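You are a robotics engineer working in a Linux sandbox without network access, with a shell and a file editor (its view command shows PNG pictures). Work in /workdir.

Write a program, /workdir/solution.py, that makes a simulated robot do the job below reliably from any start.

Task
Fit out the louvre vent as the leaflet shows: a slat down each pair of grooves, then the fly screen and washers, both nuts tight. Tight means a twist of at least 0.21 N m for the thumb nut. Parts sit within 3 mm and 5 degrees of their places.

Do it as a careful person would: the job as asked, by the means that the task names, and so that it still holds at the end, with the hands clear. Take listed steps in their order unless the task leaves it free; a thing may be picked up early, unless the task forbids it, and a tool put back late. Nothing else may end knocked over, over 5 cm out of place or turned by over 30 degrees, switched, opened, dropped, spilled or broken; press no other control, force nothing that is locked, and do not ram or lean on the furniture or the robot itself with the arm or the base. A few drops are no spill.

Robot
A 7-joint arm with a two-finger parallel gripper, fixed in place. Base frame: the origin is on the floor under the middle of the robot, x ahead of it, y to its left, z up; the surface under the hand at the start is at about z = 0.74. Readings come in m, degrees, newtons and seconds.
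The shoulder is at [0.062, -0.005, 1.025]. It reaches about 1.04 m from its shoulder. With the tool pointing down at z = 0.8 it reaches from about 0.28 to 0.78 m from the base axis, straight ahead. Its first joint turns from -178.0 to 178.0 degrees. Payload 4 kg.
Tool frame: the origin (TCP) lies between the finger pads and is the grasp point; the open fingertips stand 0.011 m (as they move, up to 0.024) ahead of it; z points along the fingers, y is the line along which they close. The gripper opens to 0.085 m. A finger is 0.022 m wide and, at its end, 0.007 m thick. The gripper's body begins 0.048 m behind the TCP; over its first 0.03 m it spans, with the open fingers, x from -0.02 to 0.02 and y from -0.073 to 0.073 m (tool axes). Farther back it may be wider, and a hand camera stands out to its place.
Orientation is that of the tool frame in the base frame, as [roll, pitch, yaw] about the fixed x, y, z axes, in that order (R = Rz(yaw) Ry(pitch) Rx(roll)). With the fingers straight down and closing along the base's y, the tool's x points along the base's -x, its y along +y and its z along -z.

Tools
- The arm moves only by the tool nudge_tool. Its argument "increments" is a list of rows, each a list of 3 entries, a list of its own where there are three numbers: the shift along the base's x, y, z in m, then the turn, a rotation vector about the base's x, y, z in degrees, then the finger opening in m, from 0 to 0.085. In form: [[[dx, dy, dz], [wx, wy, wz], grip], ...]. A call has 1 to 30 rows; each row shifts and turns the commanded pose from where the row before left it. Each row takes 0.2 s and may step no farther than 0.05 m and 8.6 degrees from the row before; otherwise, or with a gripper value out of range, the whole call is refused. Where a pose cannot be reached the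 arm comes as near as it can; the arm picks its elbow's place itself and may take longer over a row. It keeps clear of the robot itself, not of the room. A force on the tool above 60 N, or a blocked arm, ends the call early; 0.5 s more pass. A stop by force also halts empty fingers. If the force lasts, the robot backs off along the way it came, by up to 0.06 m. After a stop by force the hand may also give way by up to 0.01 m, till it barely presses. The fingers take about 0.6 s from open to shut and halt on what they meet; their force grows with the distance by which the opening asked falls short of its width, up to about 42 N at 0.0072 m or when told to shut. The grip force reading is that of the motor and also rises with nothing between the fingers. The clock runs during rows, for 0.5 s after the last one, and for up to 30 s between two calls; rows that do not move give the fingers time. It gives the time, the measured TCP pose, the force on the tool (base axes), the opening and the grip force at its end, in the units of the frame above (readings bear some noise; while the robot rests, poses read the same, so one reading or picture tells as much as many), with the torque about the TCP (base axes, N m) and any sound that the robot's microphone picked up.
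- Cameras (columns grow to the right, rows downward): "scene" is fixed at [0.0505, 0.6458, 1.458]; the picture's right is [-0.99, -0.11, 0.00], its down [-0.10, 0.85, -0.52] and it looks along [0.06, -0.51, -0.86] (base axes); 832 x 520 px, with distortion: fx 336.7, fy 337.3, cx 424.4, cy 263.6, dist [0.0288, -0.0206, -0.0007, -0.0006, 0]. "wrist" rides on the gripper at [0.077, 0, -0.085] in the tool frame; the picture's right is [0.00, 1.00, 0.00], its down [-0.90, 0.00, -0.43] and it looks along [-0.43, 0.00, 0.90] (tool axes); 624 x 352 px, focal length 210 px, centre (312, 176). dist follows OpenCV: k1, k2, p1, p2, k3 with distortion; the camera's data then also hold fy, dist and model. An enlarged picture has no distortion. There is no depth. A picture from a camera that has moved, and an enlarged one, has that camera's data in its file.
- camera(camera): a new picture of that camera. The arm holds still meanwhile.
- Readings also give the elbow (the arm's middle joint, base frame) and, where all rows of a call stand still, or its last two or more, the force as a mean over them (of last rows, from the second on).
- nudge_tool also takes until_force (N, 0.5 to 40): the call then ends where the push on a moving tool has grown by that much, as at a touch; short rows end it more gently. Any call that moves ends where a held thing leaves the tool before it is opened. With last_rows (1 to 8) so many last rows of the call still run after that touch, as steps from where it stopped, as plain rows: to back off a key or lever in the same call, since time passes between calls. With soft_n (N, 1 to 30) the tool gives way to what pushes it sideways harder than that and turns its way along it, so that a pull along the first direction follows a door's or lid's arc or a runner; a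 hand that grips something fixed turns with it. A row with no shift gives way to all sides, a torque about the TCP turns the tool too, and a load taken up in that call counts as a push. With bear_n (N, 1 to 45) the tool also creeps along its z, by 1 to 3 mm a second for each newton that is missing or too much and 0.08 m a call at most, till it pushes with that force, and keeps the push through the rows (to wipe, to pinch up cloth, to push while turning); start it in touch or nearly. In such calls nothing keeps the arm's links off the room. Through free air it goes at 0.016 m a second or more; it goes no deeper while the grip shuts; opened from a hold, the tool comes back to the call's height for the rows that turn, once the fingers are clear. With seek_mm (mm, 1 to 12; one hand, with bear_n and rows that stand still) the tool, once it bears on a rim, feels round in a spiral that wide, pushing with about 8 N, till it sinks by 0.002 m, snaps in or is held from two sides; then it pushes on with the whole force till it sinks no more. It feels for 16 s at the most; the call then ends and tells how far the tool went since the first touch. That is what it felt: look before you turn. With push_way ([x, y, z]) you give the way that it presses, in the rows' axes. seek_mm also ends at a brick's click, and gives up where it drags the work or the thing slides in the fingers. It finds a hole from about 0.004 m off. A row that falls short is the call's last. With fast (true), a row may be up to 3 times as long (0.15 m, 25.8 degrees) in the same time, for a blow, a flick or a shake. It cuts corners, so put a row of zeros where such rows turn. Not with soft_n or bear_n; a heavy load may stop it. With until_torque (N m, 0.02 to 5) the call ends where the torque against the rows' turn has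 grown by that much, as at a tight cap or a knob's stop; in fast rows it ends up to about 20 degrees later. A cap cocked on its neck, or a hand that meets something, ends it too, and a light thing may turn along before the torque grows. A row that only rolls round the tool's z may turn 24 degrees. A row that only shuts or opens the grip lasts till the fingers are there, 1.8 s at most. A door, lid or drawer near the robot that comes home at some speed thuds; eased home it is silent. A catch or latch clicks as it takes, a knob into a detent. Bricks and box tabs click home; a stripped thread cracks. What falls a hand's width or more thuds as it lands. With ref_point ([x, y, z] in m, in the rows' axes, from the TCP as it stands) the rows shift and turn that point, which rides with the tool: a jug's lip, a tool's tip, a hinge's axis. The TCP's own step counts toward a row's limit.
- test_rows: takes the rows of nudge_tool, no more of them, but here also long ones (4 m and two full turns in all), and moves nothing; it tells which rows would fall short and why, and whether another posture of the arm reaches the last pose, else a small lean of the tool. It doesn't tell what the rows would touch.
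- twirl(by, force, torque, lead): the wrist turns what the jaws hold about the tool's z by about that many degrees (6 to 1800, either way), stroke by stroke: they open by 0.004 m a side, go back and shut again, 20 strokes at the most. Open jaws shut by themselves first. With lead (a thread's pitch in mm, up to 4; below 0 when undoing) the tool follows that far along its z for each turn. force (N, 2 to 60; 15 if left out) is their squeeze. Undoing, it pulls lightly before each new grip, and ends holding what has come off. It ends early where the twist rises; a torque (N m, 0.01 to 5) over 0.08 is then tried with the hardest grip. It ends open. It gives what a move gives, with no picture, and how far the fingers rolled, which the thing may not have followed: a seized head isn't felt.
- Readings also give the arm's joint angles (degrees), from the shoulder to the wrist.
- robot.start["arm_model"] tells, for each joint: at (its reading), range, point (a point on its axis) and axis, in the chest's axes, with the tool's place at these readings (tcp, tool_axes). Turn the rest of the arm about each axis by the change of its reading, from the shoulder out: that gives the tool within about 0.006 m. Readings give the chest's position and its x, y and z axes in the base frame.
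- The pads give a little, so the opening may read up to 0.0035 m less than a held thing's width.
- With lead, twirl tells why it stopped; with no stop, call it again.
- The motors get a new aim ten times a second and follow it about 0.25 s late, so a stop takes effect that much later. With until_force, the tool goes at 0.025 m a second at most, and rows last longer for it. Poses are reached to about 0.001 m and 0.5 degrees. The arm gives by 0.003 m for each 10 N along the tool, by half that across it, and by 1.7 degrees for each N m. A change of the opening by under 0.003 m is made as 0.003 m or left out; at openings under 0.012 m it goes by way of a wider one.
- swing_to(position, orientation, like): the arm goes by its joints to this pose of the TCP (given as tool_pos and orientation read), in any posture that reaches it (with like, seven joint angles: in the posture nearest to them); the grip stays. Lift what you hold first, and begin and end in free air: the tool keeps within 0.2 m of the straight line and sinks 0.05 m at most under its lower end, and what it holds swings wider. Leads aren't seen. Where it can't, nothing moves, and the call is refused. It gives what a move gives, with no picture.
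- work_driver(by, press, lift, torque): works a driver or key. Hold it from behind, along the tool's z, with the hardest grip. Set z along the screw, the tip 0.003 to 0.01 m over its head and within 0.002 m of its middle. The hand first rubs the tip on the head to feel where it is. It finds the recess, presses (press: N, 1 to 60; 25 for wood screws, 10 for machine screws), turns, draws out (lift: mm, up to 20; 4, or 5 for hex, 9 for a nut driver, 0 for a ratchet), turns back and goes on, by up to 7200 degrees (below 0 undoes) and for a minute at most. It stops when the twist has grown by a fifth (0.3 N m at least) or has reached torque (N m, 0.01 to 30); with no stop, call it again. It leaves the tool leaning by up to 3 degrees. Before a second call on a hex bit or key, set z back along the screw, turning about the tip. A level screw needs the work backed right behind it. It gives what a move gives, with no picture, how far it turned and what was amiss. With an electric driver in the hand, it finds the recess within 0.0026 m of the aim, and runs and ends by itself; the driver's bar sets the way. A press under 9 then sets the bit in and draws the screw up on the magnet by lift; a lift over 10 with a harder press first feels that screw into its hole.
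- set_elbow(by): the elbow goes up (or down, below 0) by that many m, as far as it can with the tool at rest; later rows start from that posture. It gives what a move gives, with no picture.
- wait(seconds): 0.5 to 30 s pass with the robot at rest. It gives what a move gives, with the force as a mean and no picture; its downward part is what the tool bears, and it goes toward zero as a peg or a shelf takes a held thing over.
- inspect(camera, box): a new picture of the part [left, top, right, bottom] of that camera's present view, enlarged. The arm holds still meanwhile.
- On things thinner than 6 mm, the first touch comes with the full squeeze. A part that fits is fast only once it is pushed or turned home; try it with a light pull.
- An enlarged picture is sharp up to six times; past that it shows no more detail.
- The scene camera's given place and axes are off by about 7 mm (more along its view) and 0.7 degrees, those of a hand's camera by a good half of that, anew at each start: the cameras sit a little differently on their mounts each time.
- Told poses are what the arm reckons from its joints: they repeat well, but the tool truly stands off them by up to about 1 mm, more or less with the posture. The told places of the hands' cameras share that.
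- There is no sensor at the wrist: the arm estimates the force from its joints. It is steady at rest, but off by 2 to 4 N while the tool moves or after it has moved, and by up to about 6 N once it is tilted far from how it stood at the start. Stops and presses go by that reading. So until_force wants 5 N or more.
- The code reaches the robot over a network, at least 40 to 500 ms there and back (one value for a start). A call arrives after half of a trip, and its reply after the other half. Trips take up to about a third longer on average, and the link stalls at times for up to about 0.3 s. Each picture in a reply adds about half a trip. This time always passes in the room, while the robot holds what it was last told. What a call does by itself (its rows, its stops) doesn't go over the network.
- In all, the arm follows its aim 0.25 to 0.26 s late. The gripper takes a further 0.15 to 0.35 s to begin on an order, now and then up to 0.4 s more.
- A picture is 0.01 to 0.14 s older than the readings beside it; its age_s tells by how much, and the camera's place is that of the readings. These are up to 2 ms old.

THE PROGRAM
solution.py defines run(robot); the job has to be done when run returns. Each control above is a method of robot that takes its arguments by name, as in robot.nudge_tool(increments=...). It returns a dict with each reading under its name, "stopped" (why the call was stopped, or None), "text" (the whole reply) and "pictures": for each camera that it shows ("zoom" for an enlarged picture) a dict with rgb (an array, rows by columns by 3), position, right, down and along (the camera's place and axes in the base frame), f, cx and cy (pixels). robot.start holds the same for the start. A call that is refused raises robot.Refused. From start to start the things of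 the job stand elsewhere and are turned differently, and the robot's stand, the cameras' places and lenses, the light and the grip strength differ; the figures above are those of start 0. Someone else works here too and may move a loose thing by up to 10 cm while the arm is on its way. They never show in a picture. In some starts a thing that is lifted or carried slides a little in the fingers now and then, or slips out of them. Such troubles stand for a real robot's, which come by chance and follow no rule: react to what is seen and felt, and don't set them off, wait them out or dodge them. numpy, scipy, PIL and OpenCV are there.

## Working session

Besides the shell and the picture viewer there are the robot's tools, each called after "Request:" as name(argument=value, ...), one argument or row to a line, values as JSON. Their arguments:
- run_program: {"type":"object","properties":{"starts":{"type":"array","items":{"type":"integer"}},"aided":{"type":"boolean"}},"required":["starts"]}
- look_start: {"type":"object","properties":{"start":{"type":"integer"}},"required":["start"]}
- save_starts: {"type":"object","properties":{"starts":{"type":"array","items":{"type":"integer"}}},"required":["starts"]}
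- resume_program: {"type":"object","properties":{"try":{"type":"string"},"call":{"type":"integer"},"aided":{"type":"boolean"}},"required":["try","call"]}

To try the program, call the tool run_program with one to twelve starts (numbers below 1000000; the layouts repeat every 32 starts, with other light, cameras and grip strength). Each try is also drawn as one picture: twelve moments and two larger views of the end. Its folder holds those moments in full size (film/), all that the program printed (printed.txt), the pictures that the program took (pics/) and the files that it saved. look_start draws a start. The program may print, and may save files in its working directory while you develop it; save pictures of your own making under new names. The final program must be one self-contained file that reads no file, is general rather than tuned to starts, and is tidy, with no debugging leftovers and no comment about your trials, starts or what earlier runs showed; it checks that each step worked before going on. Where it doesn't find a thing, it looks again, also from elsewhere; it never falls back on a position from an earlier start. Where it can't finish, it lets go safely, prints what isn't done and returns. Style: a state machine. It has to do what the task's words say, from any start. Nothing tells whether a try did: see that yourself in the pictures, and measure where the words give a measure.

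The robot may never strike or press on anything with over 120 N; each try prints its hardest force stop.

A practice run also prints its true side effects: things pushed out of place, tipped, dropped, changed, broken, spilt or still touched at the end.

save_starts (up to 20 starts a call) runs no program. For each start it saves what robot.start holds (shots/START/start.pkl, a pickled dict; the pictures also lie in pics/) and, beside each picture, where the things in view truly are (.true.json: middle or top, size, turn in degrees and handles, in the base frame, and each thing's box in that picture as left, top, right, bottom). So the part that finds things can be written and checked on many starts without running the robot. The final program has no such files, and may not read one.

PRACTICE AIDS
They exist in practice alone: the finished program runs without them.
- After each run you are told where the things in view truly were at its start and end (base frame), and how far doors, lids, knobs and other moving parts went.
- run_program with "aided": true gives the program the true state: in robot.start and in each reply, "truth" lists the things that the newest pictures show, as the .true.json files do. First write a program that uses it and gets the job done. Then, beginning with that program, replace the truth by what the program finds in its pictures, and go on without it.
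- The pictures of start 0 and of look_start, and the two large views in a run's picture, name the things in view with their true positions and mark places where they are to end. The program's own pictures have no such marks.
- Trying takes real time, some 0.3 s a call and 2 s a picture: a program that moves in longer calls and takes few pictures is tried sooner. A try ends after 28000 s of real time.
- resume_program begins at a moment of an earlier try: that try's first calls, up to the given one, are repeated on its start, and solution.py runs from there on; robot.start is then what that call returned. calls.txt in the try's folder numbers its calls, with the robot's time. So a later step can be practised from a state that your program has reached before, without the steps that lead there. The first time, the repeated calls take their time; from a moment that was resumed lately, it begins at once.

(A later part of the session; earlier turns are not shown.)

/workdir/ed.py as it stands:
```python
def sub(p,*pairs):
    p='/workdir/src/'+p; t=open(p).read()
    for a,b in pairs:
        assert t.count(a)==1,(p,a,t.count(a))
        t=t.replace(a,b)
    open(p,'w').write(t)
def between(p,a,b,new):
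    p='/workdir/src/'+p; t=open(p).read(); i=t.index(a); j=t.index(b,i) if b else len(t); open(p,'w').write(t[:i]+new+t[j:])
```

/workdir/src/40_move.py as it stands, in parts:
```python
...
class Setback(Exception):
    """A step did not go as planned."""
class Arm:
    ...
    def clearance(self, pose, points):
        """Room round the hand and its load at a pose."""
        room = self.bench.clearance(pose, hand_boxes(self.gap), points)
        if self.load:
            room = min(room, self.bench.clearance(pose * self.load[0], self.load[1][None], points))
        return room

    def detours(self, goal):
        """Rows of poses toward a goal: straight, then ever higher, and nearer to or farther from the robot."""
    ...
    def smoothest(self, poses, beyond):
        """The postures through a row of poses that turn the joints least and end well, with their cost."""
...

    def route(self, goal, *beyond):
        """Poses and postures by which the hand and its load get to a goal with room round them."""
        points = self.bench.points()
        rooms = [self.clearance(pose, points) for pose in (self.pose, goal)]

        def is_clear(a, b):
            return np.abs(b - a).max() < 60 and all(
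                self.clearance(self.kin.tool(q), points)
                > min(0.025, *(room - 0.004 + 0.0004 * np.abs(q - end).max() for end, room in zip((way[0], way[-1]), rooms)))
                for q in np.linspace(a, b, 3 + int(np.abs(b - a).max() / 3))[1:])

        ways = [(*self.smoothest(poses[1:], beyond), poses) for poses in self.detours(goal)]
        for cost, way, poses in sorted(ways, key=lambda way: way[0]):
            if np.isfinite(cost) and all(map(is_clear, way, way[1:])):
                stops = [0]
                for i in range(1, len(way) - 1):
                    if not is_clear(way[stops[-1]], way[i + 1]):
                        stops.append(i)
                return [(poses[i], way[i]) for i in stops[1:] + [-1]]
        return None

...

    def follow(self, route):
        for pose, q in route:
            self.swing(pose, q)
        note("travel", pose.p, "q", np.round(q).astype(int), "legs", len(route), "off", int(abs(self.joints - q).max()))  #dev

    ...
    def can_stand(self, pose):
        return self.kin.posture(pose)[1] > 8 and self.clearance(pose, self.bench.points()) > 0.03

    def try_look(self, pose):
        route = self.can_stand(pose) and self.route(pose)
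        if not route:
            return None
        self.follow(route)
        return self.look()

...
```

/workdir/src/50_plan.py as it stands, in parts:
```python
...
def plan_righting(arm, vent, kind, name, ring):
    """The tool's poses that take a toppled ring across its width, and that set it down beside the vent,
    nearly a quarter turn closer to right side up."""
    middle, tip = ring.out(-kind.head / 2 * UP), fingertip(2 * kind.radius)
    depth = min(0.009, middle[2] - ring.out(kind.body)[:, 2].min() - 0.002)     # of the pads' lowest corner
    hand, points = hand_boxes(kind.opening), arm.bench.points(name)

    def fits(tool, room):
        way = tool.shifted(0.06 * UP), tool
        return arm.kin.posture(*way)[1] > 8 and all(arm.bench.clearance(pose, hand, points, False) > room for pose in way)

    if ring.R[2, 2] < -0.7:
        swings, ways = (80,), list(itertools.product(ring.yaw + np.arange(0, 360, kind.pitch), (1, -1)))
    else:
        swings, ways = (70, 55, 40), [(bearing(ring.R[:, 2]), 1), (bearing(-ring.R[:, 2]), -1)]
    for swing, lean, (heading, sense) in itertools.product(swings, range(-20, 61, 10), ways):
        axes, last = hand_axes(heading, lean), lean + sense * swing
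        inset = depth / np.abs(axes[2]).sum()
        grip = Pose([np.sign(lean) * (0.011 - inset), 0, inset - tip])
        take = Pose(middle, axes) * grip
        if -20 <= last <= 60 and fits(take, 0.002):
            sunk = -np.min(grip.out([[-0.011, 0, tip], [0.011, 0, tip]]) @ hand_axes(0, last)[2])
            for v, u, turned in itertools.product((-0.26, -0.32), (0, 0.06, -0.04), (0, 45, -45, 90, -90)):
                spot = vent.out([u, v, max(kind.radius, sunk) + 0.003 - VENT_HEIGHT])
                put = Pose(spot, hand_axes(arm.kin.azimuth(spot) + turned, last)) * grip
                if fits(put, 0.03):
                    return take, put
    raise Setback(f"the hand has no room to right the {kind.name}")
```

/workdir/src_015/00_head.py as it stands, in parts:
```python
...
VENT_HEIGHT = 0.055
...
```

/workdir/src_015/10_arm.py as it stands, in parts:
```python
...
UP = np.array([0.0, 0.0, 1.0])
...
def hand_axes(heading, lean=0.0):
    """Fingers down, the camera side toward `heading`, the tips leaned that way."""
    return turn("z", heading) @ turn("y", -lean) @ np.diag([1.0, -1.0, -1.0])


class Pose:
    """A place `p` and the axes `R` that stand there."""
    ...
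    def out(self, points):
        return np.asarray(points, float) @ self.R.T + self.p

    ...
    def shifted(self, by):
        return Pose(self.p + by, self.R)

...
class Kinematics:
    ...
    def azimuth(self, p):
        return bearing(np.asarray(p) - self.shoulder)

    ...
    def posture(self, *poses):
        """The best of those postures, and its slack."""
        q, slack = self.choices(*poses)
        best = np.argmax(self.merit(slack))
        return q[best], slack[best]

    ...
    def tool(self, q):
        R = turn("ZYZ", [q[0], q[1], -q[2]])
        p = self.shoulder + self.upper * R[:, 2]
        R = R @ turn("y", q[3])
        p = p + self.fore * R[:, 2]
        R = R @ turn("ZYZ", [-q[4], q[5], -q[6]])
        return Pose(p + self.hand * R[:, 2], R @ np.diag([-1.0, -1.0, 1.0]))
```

```bash
cd /workdir && cat > /tmp/e.py <<'E'
import sys; sys.path.insert(0,'/workdir')
from ed import *
between('40_move.py','    def route(self, goal, *beyond):','    def follow(self, route):','''    def direct_ways(self, goal, *beyond):
        """Rows of poses and their postures that keep the hand more or less as it is, the smoothest first."""
        ways = [(*self.smoothest(poses[1:], beyond), poses) for poses in self.detours(goal)]
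        return [(poses, way) for cost, way, poses in sorted(ways, key=lambda way: way[0]) if np.isfinite(cost)]

    def winding_ways(self, goal, *beyond):
        """Rows in which each joint turns evenly while the arm rears up, for a wrist that has to turn over."""
        last, slack = self.kin.posture(goal, *beyond)
        shares = np.linspace(0, 1, 6 + int(np.abs(last - self.joints).max() / 30))
        for rear in (10, 20, 30, 45) if slack > 2 else ():
            way = self.joints + np.outer(shares, last - self.joints)
            way[1:-1, [1, 3]] -= rear * np.array([1, 0.5])
            yield [*map(self.kin.tool, way[:-1]), goal], way

    def route(self, goal, ways):
        """The stops along the first of some ways on which the hand and its load have room, or None."""
        points = self.bench.points()
        rooms = [self.clearance(pose, points) for pose in (self.pose, goal)]

        def is_clear(a, b):
            return np.abs(b - a).max() < 60 and all(
                self.clearance(self.kin.tool(q), points)
                > min(0.025, *(room - 0.004 + 0.0004 * np.abs(q - end).max() for end, room in zip((way[0], way[-1]), rooms)))
                for q in np.linspace(a, b, 3 + int(np.abs(b - a).max() / 3))[1:])

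        for poses, way in ways:
            if all(map(is_clear, way, way[1:])):
                stops = [0]
                for i in range(1, len(way) - 1):
                    if not is_clear(way[stops[-1]], way[i + 1]):
                        stops.append(i)
                return [(poses[i], way[i]) for i in stops[1:] + [-1]]
        return None

    def travel(self, goal, *beyond):
        """Goes through free air to a pose, in a posture that also suits the poses beyond it."""
        route = self.route(goal, itertools.chain(self.direct_ways(goal, *beyond), self.winding_ways(goal, *beyond)))
        if not route:
            raise Setback("no clear way to the next place")
        self.follow(route)

''')
sub('40_move.py',("route = self.can_stand(pose) and self.route(pose)","route = self.can_stand(pose) and self.route(pose, self.direct_ways(pose))"))
between('50_plan.py','    def fits(tool, room):',"    if ring.R[2, 2] < -0.7:",'''    def slack(tool, room):
        way = tool.shifted(0.06 * UP), tool
        return arm.kin.posture(*way)[1] if all(arm.bench.clearance(pose, hand, points, False) > room for pose in way) else 0

''')
between('50_plan.py',"        if -20 <= last <= 60 and fits",'    raise Setback(f"the hand has no room to right','''        if -20 <= last <= 60 and slack(take, 0.002) > 8:
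            sunk = -np.min(grip.out([[-0.011, 0, tip], [0.011, 0, tip]]) @ hand_axes(0, last)[2])
            spots = vent.out([[u, v, max(kind.radius, sunk) + 0.003 - VENT_HEIGHT]
                              for u in (-0.04, 0.03, 0.1) for v in (-0.25, -0.32)])
            put = max((Pose(spot, hand_axes(arm.kin.azimuth(spot) + turned, last)) * grip
                       for spot in spots for turned in (0, 45, -45, 90, -90)), key=lambda put: slack(put, 0.02))
            if slack(put, 0.02) > 8:
                return take, put
''')
E
python /tmp/e.py; python build.py dev "_L['skip']=1" "_L['max_lifts']=10" "TRIES=5" "_L['topple']={'washer':1,'nut':2}"
```

```text
1969 lines
```

Request:
run_program(
  starts=[3,6],
  aided=true,
)

```text
start 3: the program ran to its end; ended at 907 s after 620 calls; force stops 0; side effects: none; picture: runs/022_start3/film.png
truly, at the start (base frame, m): louvre slat middle [0.345, 0.493, 0.775], turned -97.0 degrees; louvre slat middle [0.391, 0.487, 0.775], turned -97.0 degrees; louvre slat middle [0.437, 0.482, 0.775], turned -97.0 degrees; louvre slat middle [0.482, 0.476, 0.775], turned -97.0 degrees; louvre slat middle [0.528, 0.471, 0.775], turned -97.0 degrees; louvre slat middle [0.574, 0.465, 0.775], turned -97.0 degrees; fly screen middle [0.436, -0.137, 0.755], turned -92.0 degrees; rubber washer middle [0.757, -0.087, 0.744], turned 150.0 degrees; rubber washer middle [0.604, -0.092, 0.744], turned -78.0 degrees; thumb nut middle [0.716, -0.231, 0.748], turned -160.0 degrees; thumb nut middle [0.608, -0.245, 0.748], turned -163.0 degrees; louvre frame middle [0.45, 0.15, 0.782], turned -90.0 degrees
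truly, at the end (base frame, m): louvre slat middle [0.345, 0.493, 0.775], turned -97.0 degrees; louvre slat middle [0.391, 0.487, 0.775], turned -97.0 degrees; louvre slat middle [0.437, 0.482, 0.775], turned -97.0 degrees; louvre slat middle [0.482, 0.476, 0.775], turned -97.0 degrees; louvre slat middle [0.528, 0.471, 0.775], turned -97.0 degrees; louvre slat middle [0.574, 0.465, 0.775], turned -97.0 degrees; fly screen middle [0.451, 0.151, 0.81], turned -90.0 degrees; rubber washer middle [0.45, 0.036, 0.807], turned -114.0 degrees; rubber washer middle [0.45, 0.264, 0.807], turned -115.0 degrees; thumb nut middle [0.563, -0.132, 0.748], turned 138.0 degrees; thumb nut middle [0.548, -0.172, 0.754], turned -15.0 degrees; louvre frame middle [0.45, 0.15, 0.782], turned -90.0 degrees
setback: the washer had toppled, and has been turned
setback: the nut had toppled, and has been turned
setback: the nut had toppled, and has been turned
setback: the nut had toppled, and has been turned
setback: the fingers met something over the nut
setback: the fingers met something over the nut
setback: the fingers met something over the nut
setback: the fingers met something over the nut
not done: left nut, tightening the left nut, right nut, tightening the right nut

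start 6: the program ran to its end; ended at 731 s after 661 calls; force stops 0; side effects: none; picture: runs/022_start6/film.png
truly, at the start (base frame, m): louvre slat middle [0.319, 0.304, 0.775], turned -99.0 degrees; louvre slat middle [0.365, 0.297, 0.775], turned -99.0 degrees; louvre slat middle [0.41, 0.29, 0.775], turned -99.0 degrees; louvre slat middle [0.456, 0.283, 0.775], turned -99.0 degrees; louvre slat middle [0.501, 0.276, 0.775], turned -99.0 degrees; louvre slat middle [0.547, 0.269, 0.775], turned -99.0 degrees; fly screen middle [0.379, -0.335, 0.755], turned -67.0 degrees; rubber washer middle [0.609, -0.225, 0.744], turned -47.0 degrees; rubber washer middle [0.663, -0.241, 0.744], turned 4.0 degrees; thumb nut middle [0.665, -0.407, 0.748], turned -56.0 degrees; thumb nut middle [0.608, -0.174, 0.748], turned -118.0 degrees; louvre frame middle [0.4, 0.0, 0.782], turned -90.0 degrees
truly, at the end (base frame, m): louvre slat middle [0.319, 0.304, 0.775], turned -99.0 degrees; louvre slat middle [0.365, 0.297, 0.775], turned -99.0 degrees; louvre slat middle [0.41, 0.29, 0.775], turned -99.0 degrees; louvre slat middle [0.456, 0.283, 0.775], turned -99.0 degrees; louvre slat middle [0.501, 0.276, 0.775], turned -99.0 degrees; louvre slat middle [0.547, 0.269, 0.775], turned -99.0 degrees; fly screen middle [0.4, 0.001, 0.81], turned -90.0 degrees; rubber washer middle [0.4, -0.113, 0.807], turned -144.0 degrees; rubber washer middle [0.399, 0.114, 0.807], turned -67.0 degrees; thumb nut middle [0.431, -0.248, 0.782], turned -33.0 degrees; thumb nut middle [0.43, -0.249, 0.754], turned -34.0 degrees; louvre frame middle [0.4, 0.0, 0.782], turned -90.0 degrees; slat rack middle [0.433, 0.286, 0.753], turned -99.0 degrees; leaflet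 middle [0.74, 0.088, 0.873], turned -88.0 degrees
setback: the washer had toppled, and has been turned
setback: the nut had toppled, and has been turned
setback: the nut had toppled, and has been turned
setback: the nut is not where it was
setback: the hand has no room round the nut
setback: the nut is not where it was
setback: the nut is not where it was
setback: the hand has no room round the nut
not done: left nut, tightening the left nut, right nut, tightening the right nut
```

```bash
cd /workdir && grep -E " ring nut (0\.[4-9])" runs/022_start3/log.txt | cut -c1-100 | grep " \[0.[45].* -0.[12]" | head -14; grep -E " ring nut (0\.[4-9])" runs/022_start6/log.txt | cut -c1-100 | grep " \[0.[45].* -0.[12]" | head -8
```

```text
221 385s ring nut 0.9138 106 [0.4123 -0.1108 0.7552] [-0.2731 -0.9620 0.0000]
287 487s ring nut 0.8793 102 [0.4122 -0.1109 0.7554] [-0.2705 -0.9627 0.0000]
337 558s ring nut 0.7117 116 [0.5627 -0.1311 0.7401] [0.0000 -0.0000 -1.00]
409 644s ring nut 0.7226 112 [0.5628 -0.1311 0.7405] [0.0000 -0.0000 -1.00]
484 737s ring nut 0.7239 118 [0.5629 -0.1309 0.7406] [0.0000 -0.0000 -1.0000]
556 827s ring nut 0.7301 119 [0.5625 -0.1309 0.7404] [0.0000 -0.0000 -1.00]
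194 318s ring nut 0.5886 93 [0.4265 -0.2538 0.7556] [-0.5462 -0.8377 -0.0000]
295 420s ring nut 0.6034 70 [0.4299 -0.2500 0.7558] [-0.5325 -0.8464 0.0000]
375 493s ring nut 0.6121 71 [0.4300 -0.2498 0.7558] [-0.5616 -0.8274 0.0000]
447 551s ring nut 0.4741 55 [0.4292 -0.2490 0.7558] [-0.5323 -0.8466 0.0000]
525 619s ring nut 0.6207 72 [0.4302 -0.2497 0.7557] [-0.5606 -0.8281 0.0000]
601 683s ring nut 0.6034 70 [0.4301 -0.2500 0.7559] [-0.5540 -0.8325 0.0000]
```

```bash
cd /workdir; ls; wc -l src/*; cat build.py; cat shim.py
```

```text
build.py
collect.py
ds.py
ed.py
geo0.py
held.py
k0_-0.5.npy
k0_0.npy
kin0.py
kin1.py
lay.py
layouts.py
lg.py
lib0.py
m1.py
m2.py
m3.py
m_scene0.png
m_scene1.png
m_scene2.png
m_scene3.png
m_wrist0.png
m_wrist1.png
m_wrist2.png
m_wrist3.png
mont.py
mounts.pkl
pics
rec.py
replay.py
runs
shim.py
shots
slides.py
solution.py
src
src_011
src_014
src_015
start0
stops.py
summ.py
t0.py
t1.py
t10.py
t11.py
t12.py
t13.py
t14.py
t15.py
t16.py
t17.py
t18.py
t19.py
t2.py
t20.py
t21.py
t22.py
t23.py
t24.py
t25.py
t26.py
t27.py
t28.py
t29.py
t3.py
t30.py
t4.py
t5.py
t6.py
t7.py
t8.py
t9.py
v1.png
v2.png
v3.png
   47 src/00_head.py
  134 src/10_arm.py
   35 src/15_hand.py
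  206 src/20_see.py
   97 src/25_things.py
   68 src/30_bench.py
   66 src/35_slats.py
  234 src/40_move.py
  194 src/50_plan.py
  775 src/60_job.py
 1856 total
import glob,sys,re
def source(dev=False,upto='99'):
    t='\n\n'.join(open(f).read() for f in sorted(glob.glob('/workdir/src/*.py')) if f.split('/')[-1][:2]<=upto)
    if not dev: t=''.join(l for l in t.splitlines(True) if not l.rstrip().endswith('#dev'))
    return t
if __name__=='__main__':
    dev=len(sys.argv)>1
    t=source(dev)
    if dev: t+='\n\n'+open('/workdir/shim.py').read()+''.join('\n'+a for a in sys.argv[2:])+'\n'
    compile(t,'solution.py','exec'); open('/workdir/solution.py','w').write(t); print(len(t.splitlines()),'lines')
# ---- development logging
import pickle, time, traceback, sys
_L={'f':None,'t':0,'n':0,'views':0,'rec':None}
def _s(a):
    if isinstance(a,np.ndarray): return '['+' '.join(_s(x) for x in a)+']'
    if isinstance(a,(list,tuple)): return '('+' '.join(_s(x) for x in a)+')'
    if isinstance(a,(float,np.floating)): return '%.4f'%a if abs(a)<1 and _L.get('fine') else '%.2f'%a
    return str(a)
def note(*a,view=None,fit=None):
    if _L['f'] is None: return
    if view is not None: view.n=_L['n']; return
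    _L['fine']=a[0] not in('fit',)
    if fit is not None:
        a=a+('views',[v.n for v in fit[0]][-4:],sys._getframe(2).f_code.co_name)
        o=fit[1]; pickle.dump(dict(kind='fit',n=_L['n'],views=[(v.n,v.camera.p,v.camera.R,np.packbits(v.free>0)) for v in fit[0]],outline=(o.points,o.ways,o.colour,o.drop),pose=(fit[2].p,fit[2].R),text=' '.join(map(_s,a))),_L['rec'])
    _L['f'].write('%d %.0fs '%(_L['n'],_L['t'])+' '.join(map(_s,a))+'\n'); _L['f'].flush()
class _Spy:
    def __init__(s,r):
        s._r=r; s.start=r.start; s.Refused=r.Refused; s.old=[]
        if _L.get('resume'):
            tag,upto=_L['resume']; f=open('/workdir/runs/%s/rec.pkl'%tag,'rb')
            while True:
                try: e=pickle.load(f)
                except EOFError: break
                if e['kind']=='call' and e['n']<=upto or e['kind']=='refused' and e['n']<upto: s.old.append(e)
            s.start=s._dec(s.old.pop(0))
        s._keep('start',{},s.start)
    def _dec(s,e):
        if e['kind']=='refused': raise s.Refused(e['text'])
        d=dict(e['reply']); d['pictures']={c:dict(p,rgb=cv2.imdecode(p['rgb'],1)) for c,p in d['pictures'].items()}; return d
    def _call(s,name,kw):
        if not s.old: return getattr(s._r,name)(**kw)
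        e=s.old.pop(0)
        if e['name']!=name: raise RuntimeError('diverged at %d: %s instead of %s'%(e['n'],name,e['name']))
        return s._dec(e)
    def _keep(s,name,kw,rep):
        d={k:v for k,v in rep.items() if k!='pictures'}
        d['pictures']={c:dict(p,rgb=cv2.imencode('.png',np.asarray(p['rgb']))[1]) for c,p in (rep.get('pictures') or {}).items()}
        _L['t']=rep.get('time_s',_L['t'])
        pickle.dump(dict(kind='call',n=_L['n'],name=name,kw=kw,reply=d),_L['rec']); _L['rec'].flush()
        if rep.get('stopped'): note('  stop:',name,rep['stopped'][:150])
    def __getattr__(s,name):
        def call(**kw):
            _L['n']+=1
            try: rep=s._call(name,kw)
            except s._r.Refused as e:
                _L['n']-=1; note('  REFUSED',name,str(e)[:150]); pickle.dump(dict(kind='refused',n=_L['n'],name=name,kw=kw,text=str(e)),_L['rec']); raise
            s._keep(name,kw,rep); return rep
        return call
_run=run
def run(robot):
    _L['f']=open('log.txt','w'); _L['rec']=open('rec.pkl','wb'); t=time.time()
    try: _run(_Spy(robot))
    except Exception: tb=traceback.format_exc(); note('CRASH',tb); print(tb[-300:])
    note('END real',time.time()-t,'cpu',time.process_time())
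    _L['f'].close(); _L['rec'].close()
def dev_hook(job,state,trouble):
    if 'slipped' in str(trouble):
        arm=job.arm; p=arm.pose.p.copy(); note('DROP at',p,'lifted',p-job.taken_at.p,job.fitting.__name__)
        if _L.get('stop_on_drop',False): return None
    return state
_picked=Job.picked_up
def _picked_up(job,fitting,lift):
    state=_picked(job,fitting,lift); _L['lifts']=_L.get('lifts',0)+1
    d=_L.get('drop',{}).get(_L['lifts'])
    if d:
        arm=job.arm; A=job.rack.R if job.rack and fitting.__name__.endswith('slat') else job.vent.R
        k=(np.sign(A[:,1]@job.vent.R[:,0]) if A is not job.vent.R else 1)**np.array([1,1,0])
        for sh,sp in d:
            if len(sh)==4: arm.step(job.vent.out(sh[:3])-arm.held.p,stride=0.02); sh=(0,0,0)
            arm.step(A@np.array(sh)*k,A@np.array(sp)*k,stride=0.02)
        arm.release(0.05); raise Setback('slipped (test)')
    return state
Job.picked_up=_picked_up
_choose=Job.choose_step
def choose_step(job):
    if _L.get('skip'): job.seated=6
    if job.seated>=_L.get('stop_at',99) or _L.get('lifts',0)>=_L.get('max_lifts',999) and not job.arm.load and not job.checking: return None
    return _choose(job)
Job.choose_step=choose_step
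_take=Job.take_ring
def take_ring(job):
    T=_L.get('topple',{}); k=job.kind
    if T.get(k.name):
        T[k.name]-=1; name,ring=job.next_ring(); job.rings[name]=(k,ring*Pose(-k.head*UP,turn('x',180))); job.setbacks=0
        return job.right_ring
    return _take(job)
Job.take_ring=take_ring
```

```bash
cd /workdir; cat src/00_head* src/10_arm* src/15_hand*
```

```text
"""Fit out the louvre vent: six slats, the fly screen, two washers and two thumb nuts.

A state machine does the job. Things are found and measured with the wrist camera, by
fitting their known outlines to the pictures. The vent's own axes are u (toward its TOP
mark), v (to the left of that) and up, from the middle of its top face.
"""

import itertools
from types import SimpleNamespace

import cv2
import numpy as np
from scipy.optimize import differential_evolution
from scipy.spatial.transform import Rotation

# ---------------------------------------------------------------- the kit (m, degrees)

TABLE_Z = 0.74

VENT_OUTER = (0.150, 0.130)
VENT_INNER = (0.115, 0.095)
VENT_HEIGHT = 0.055
SLATS = 6
GROOVE_U = -0.1025 + 0.034 * np.arange(SLATS)  # where each groove crosses the top face
GROOVE_TILT = 35.0
GROOVE_END = 0.103
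STUD_V = (0.114, -0.114)
STUD_HEIGHT = 0.030

SLAT_HALF = 0.102
SLAT_THICK = 0.006
SLAT_WIDE = 0.054
SLAT_RACKED = 0.062                            # its upper edge over the table, in the rack

RACK_HALF = (0.085, 0.135)
RACK_FLOOR = 0.008
RAIL_SPAN = (0.062, 0.080)
RAIL_HEIGHT = 0.026

SCREEN_HALF = 0.125
SCREEN_THICK = 0.008
HANDLE_HALF = (0.030, 0.007)
HANDLE_HEIGHT = 0.022

LEAFLET_HALF = 0.21
LEAFLET_LENGTH = 0.30
LEAFLET_LEAN = 28.0
# ---------------------------------------------------------------- geometry

UP = np.array([0.0, 0.0, 1.0])


def unit(v):
    v = np.asarray(v, float)
    return v / np.linalg.norm(v, axis=-1, keepdims=True)


def turn(axis, degrees):
    return Rotation.from_euler(axis, degrees, degrees=True).as_matrix()


def rotvec(matrix):
    return Rotation.from_matrix(matrix).as_rotvec(degrees=True)


def from_rotvec(degrees):
    return Rotation.from_rotvec(degrees, degrees=True).as_matrix()


def wrap(degrees, period=360.0):
    return (degrees + period / 2) % period - period / 2


def bearing(v):
    return float(np.degrees(np.arctan2(v[1], v[0])))


def along_bearing(degrees):
    return turn("z", degrees)[:, 0]


def hand_axes(heading, lean=0.0):
    """Fingers down, the camera side toward `heading`, the tips leaned that way."""
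    return turn("z", heading) @ turn("y", -lean) @ np.diag([1.0, -1.0, -1.0])


class Pose:
    """A place `p` and the axes `R` that stand there."""

    def __init__(self, p, R=None):
        self.p = np.array(p, float)
        self.R = np.eye(3) if R is None else np.array(R, float)

    @staticmethod
    def flat(x, y, z, yaw):
        return Pose([x, y, z], turn("z", yaw))

    def __mul__(self, other):
        return Pose(self.out(other.p), self.R @ other.R)

    def inverse(self):
        return Pose(-self.p @ self.R, self.R.T)

    def out(self, points):
        return np.asarray(points, float) @ self.R.T + self.p

    def into(self, points):
        return (np.asarray(points, float) - self.p) @ self.R

    def shifted(self, by):
        return Pose(self.p + by, self.R)

    def adjusted(self, x):
        """Shifted by x[:3] (mm) and turned by x[3:6] (degrees) in its own axes."""
        return self * Pose(np.asarray(x[:3]) * 1e-3, from_rotvec(x[3:6]))

    @property
    def yaw(self):
        return bearing(self.R[:, 0])


# ---------------------------------------------------------------- the arm's reach

class Kinematics:
    """The arm as shoulder, elbow and wrist, sized from the robot's own model."""

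    TWISTS = np.arange(-90.0, 91.0, 10.0)      # of the third joint, which swings the elbow aside

    def __init__(self, start):
        model = start["arm_model"]
        points = np.array(model["point"]) + start["chest position"]
        self.shoulder = np.array([points[0, 0], points[0, 1], points[1, 2]])
        self.upper = np.linalg.norm(points[3] - points[1])
        self.fore = np.linalg.norm(points[5] - points[3])
        self.hand = np.linalg.norm(np.array(model["tcp"]) + start["chest position"] - points[5])
        self.limit = np.array(model["range"])[:, 1]

    def azimuth(self, p):
        return bearing(np.asarray(p) - self.shoulder)

    def postures(self, pose):
        """For each twist: the joint angles that reach a pose, and their slack, the degrees left
        to a joint's limit, to a straightened joint or to an elbow that swings low or behind."""
        reach = pose.p - self.hand * pose.R[:, 2] - self.shoulder
        fold = (reach @ reach - self.upper ** 2 - self.fore ** 2) / (2 * self.upper * self.fore)
        bend, twist = np.arccos(np.clip(fold, -1, 1)), np.radians(self.TWISTS)
        aside = -self.fore * np.sin(bend) * np.sin(twist)
        ahead = np.sqrt(np.maximum(reach[:2] @ reach[:2] - aside ** 2, 0))
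        pan = np.arctan2(reach[1], reach[0]) - np.arctan2(aside, ahead)
        tilt = np.arctan2(ahead, reach[2]) - np.arctan2(self.fore * np.sin(bend) * np.cos(twist),
                                                        self.upper + self.fore * np.cos(bend))
        upper = Rotation.from_euler("ZYZ", np.c_[pan, tilt, -twist]).as_matrix()
        M = (upper @ turn("y", np.degrees(bend))).transpose(0, 2, 1) @ (pose.R * [-1, -1, 1])
        q = np.degrees(np.c_[pan, tilt, twist, bend + 0 * twist, -np.arctan2(M[:, 1, 2], M[:, 0, 2]),
                             np.arccos(np.clip(M[:, 2, 2], -1, 1)), -np.arctan2(M[:, 2, 1], -M[:, 2, 0])])
        room = (self.limit - np.abs(q)) * [1, 1, 1, 2, 1, 1, 1]
        elbow = self.upper * upper[:, :, 2]
        return q, np.c_[room, q[:, 3] - 10, q[:, 5], 300 * (elbow[:, ::2] - [-0.1, 0.05]), 300 * ahead - 30].min(1)

    def choices(self, *poses):
        """The postures at the first pose, each with the slack that it keeps through all the poses."""
        every = [self.postures(pose) for pose in poses]
        first = every[0][0]
        return first, np.min([np.where(np.abs(q - first).max(1) > 150, -90.0, slack) for q, slack in every], 0)

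    def posture(self, *poses):
        """The best of those postures, and its slack."""
        q, slack = self.choices(*poses)
        best = np.argmax(self.merit(slack))
        return q[best], slack[best]

    def merit(self, slack):
        return np.minimum(slack, 25) - 0.08 * abs(self.TWISTS)

    def tool(self, q):
        R = turn("ZYZ", [q[0], q[1], -q[2]])
        p = self.shoulder + self.upper * R[:, 2]
        R = R @ turn("y", q[3])
        p = p + self.fore * R[:, 2]
        R = R @ turn("ZYZ", [-q[4], q[5], -q[6]])
        return Pose(p + self.hand * R[:, 2], R @ np.diag([-1.0, -1.0, 1.0]))
# ---------------------------------------------------------------- the hand's shape

CAMERA_LEAN = 25.5                             # with this lean the camera looks straight down
CAMERA = Pose([0.0768, 0.0, -0.0847], turn("y", -CAMERA_LEAN) @ turn("z", 90))


def fingertip(gap):
    """How far the fingertips stand ahead of the TCP."""
    return float(np.interp(gap, [0.025, 0.04, 0.06, 0.085], [0.024, 0.0223, 0.0185, 0.011]))


def finger_boxes(gap):
    """The fingers and their links as boxes (lower and upper corner, tool axes)."""
    tip, inner = fingertip(gap), gap / 2
    left = [[[-0.011, inner, tip - 0.020], [0.011, inner + 0.008, tip]],
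            [[-0.011, inner, tip - 0.038], [0.011, inner + 0.013, tip - 0.020]],
            [[-0.014, inner, tip - 0.046], [0.014, inner + 0.024, tip - 0.038]],
            [[-0.020, inner, tip - 0.058], [0.020, inner + 0.033, tip - 0.046]],
            [[-0.020, 0.0, tip - 0.072], [0.020, min(inner + 0.046, 0.075), tip - 0.058]],
            [[-0.020, 0.0, -0.078], [0.020, 0.064 + 0.12 * gap, -0.048]]]
    return np.vstack([left, np.sort(np.array(left) * [1, -1, 1], 1)])


def hand_boxes(gap):
    """All of the hand up to the wrist: fingers, body, camera and forward arm link."""
    return np.vstack([finger_boxes(gap),
                      [[[-0.038, -0.055, -0.110], [0.038, 0.055, -0.072]],
                       [[-0.055, -0.045, -0.150], [0.045, 0.045, -0.110]],
                       [[0.060, -0.018, -0.118], [0.100, 0.018, -0.078]],
                       [[0.000, -0.047, -0.200], [0.085, 0.047, -0.135]],
                       [[-0.047, -0.047, -0.360], [0.047, 0.047, -0.150]]]])


def corners(box, margin=0.0):
    return np.array(list(itertools.product(*np.transpose(box) + [-margin, margin])))
```

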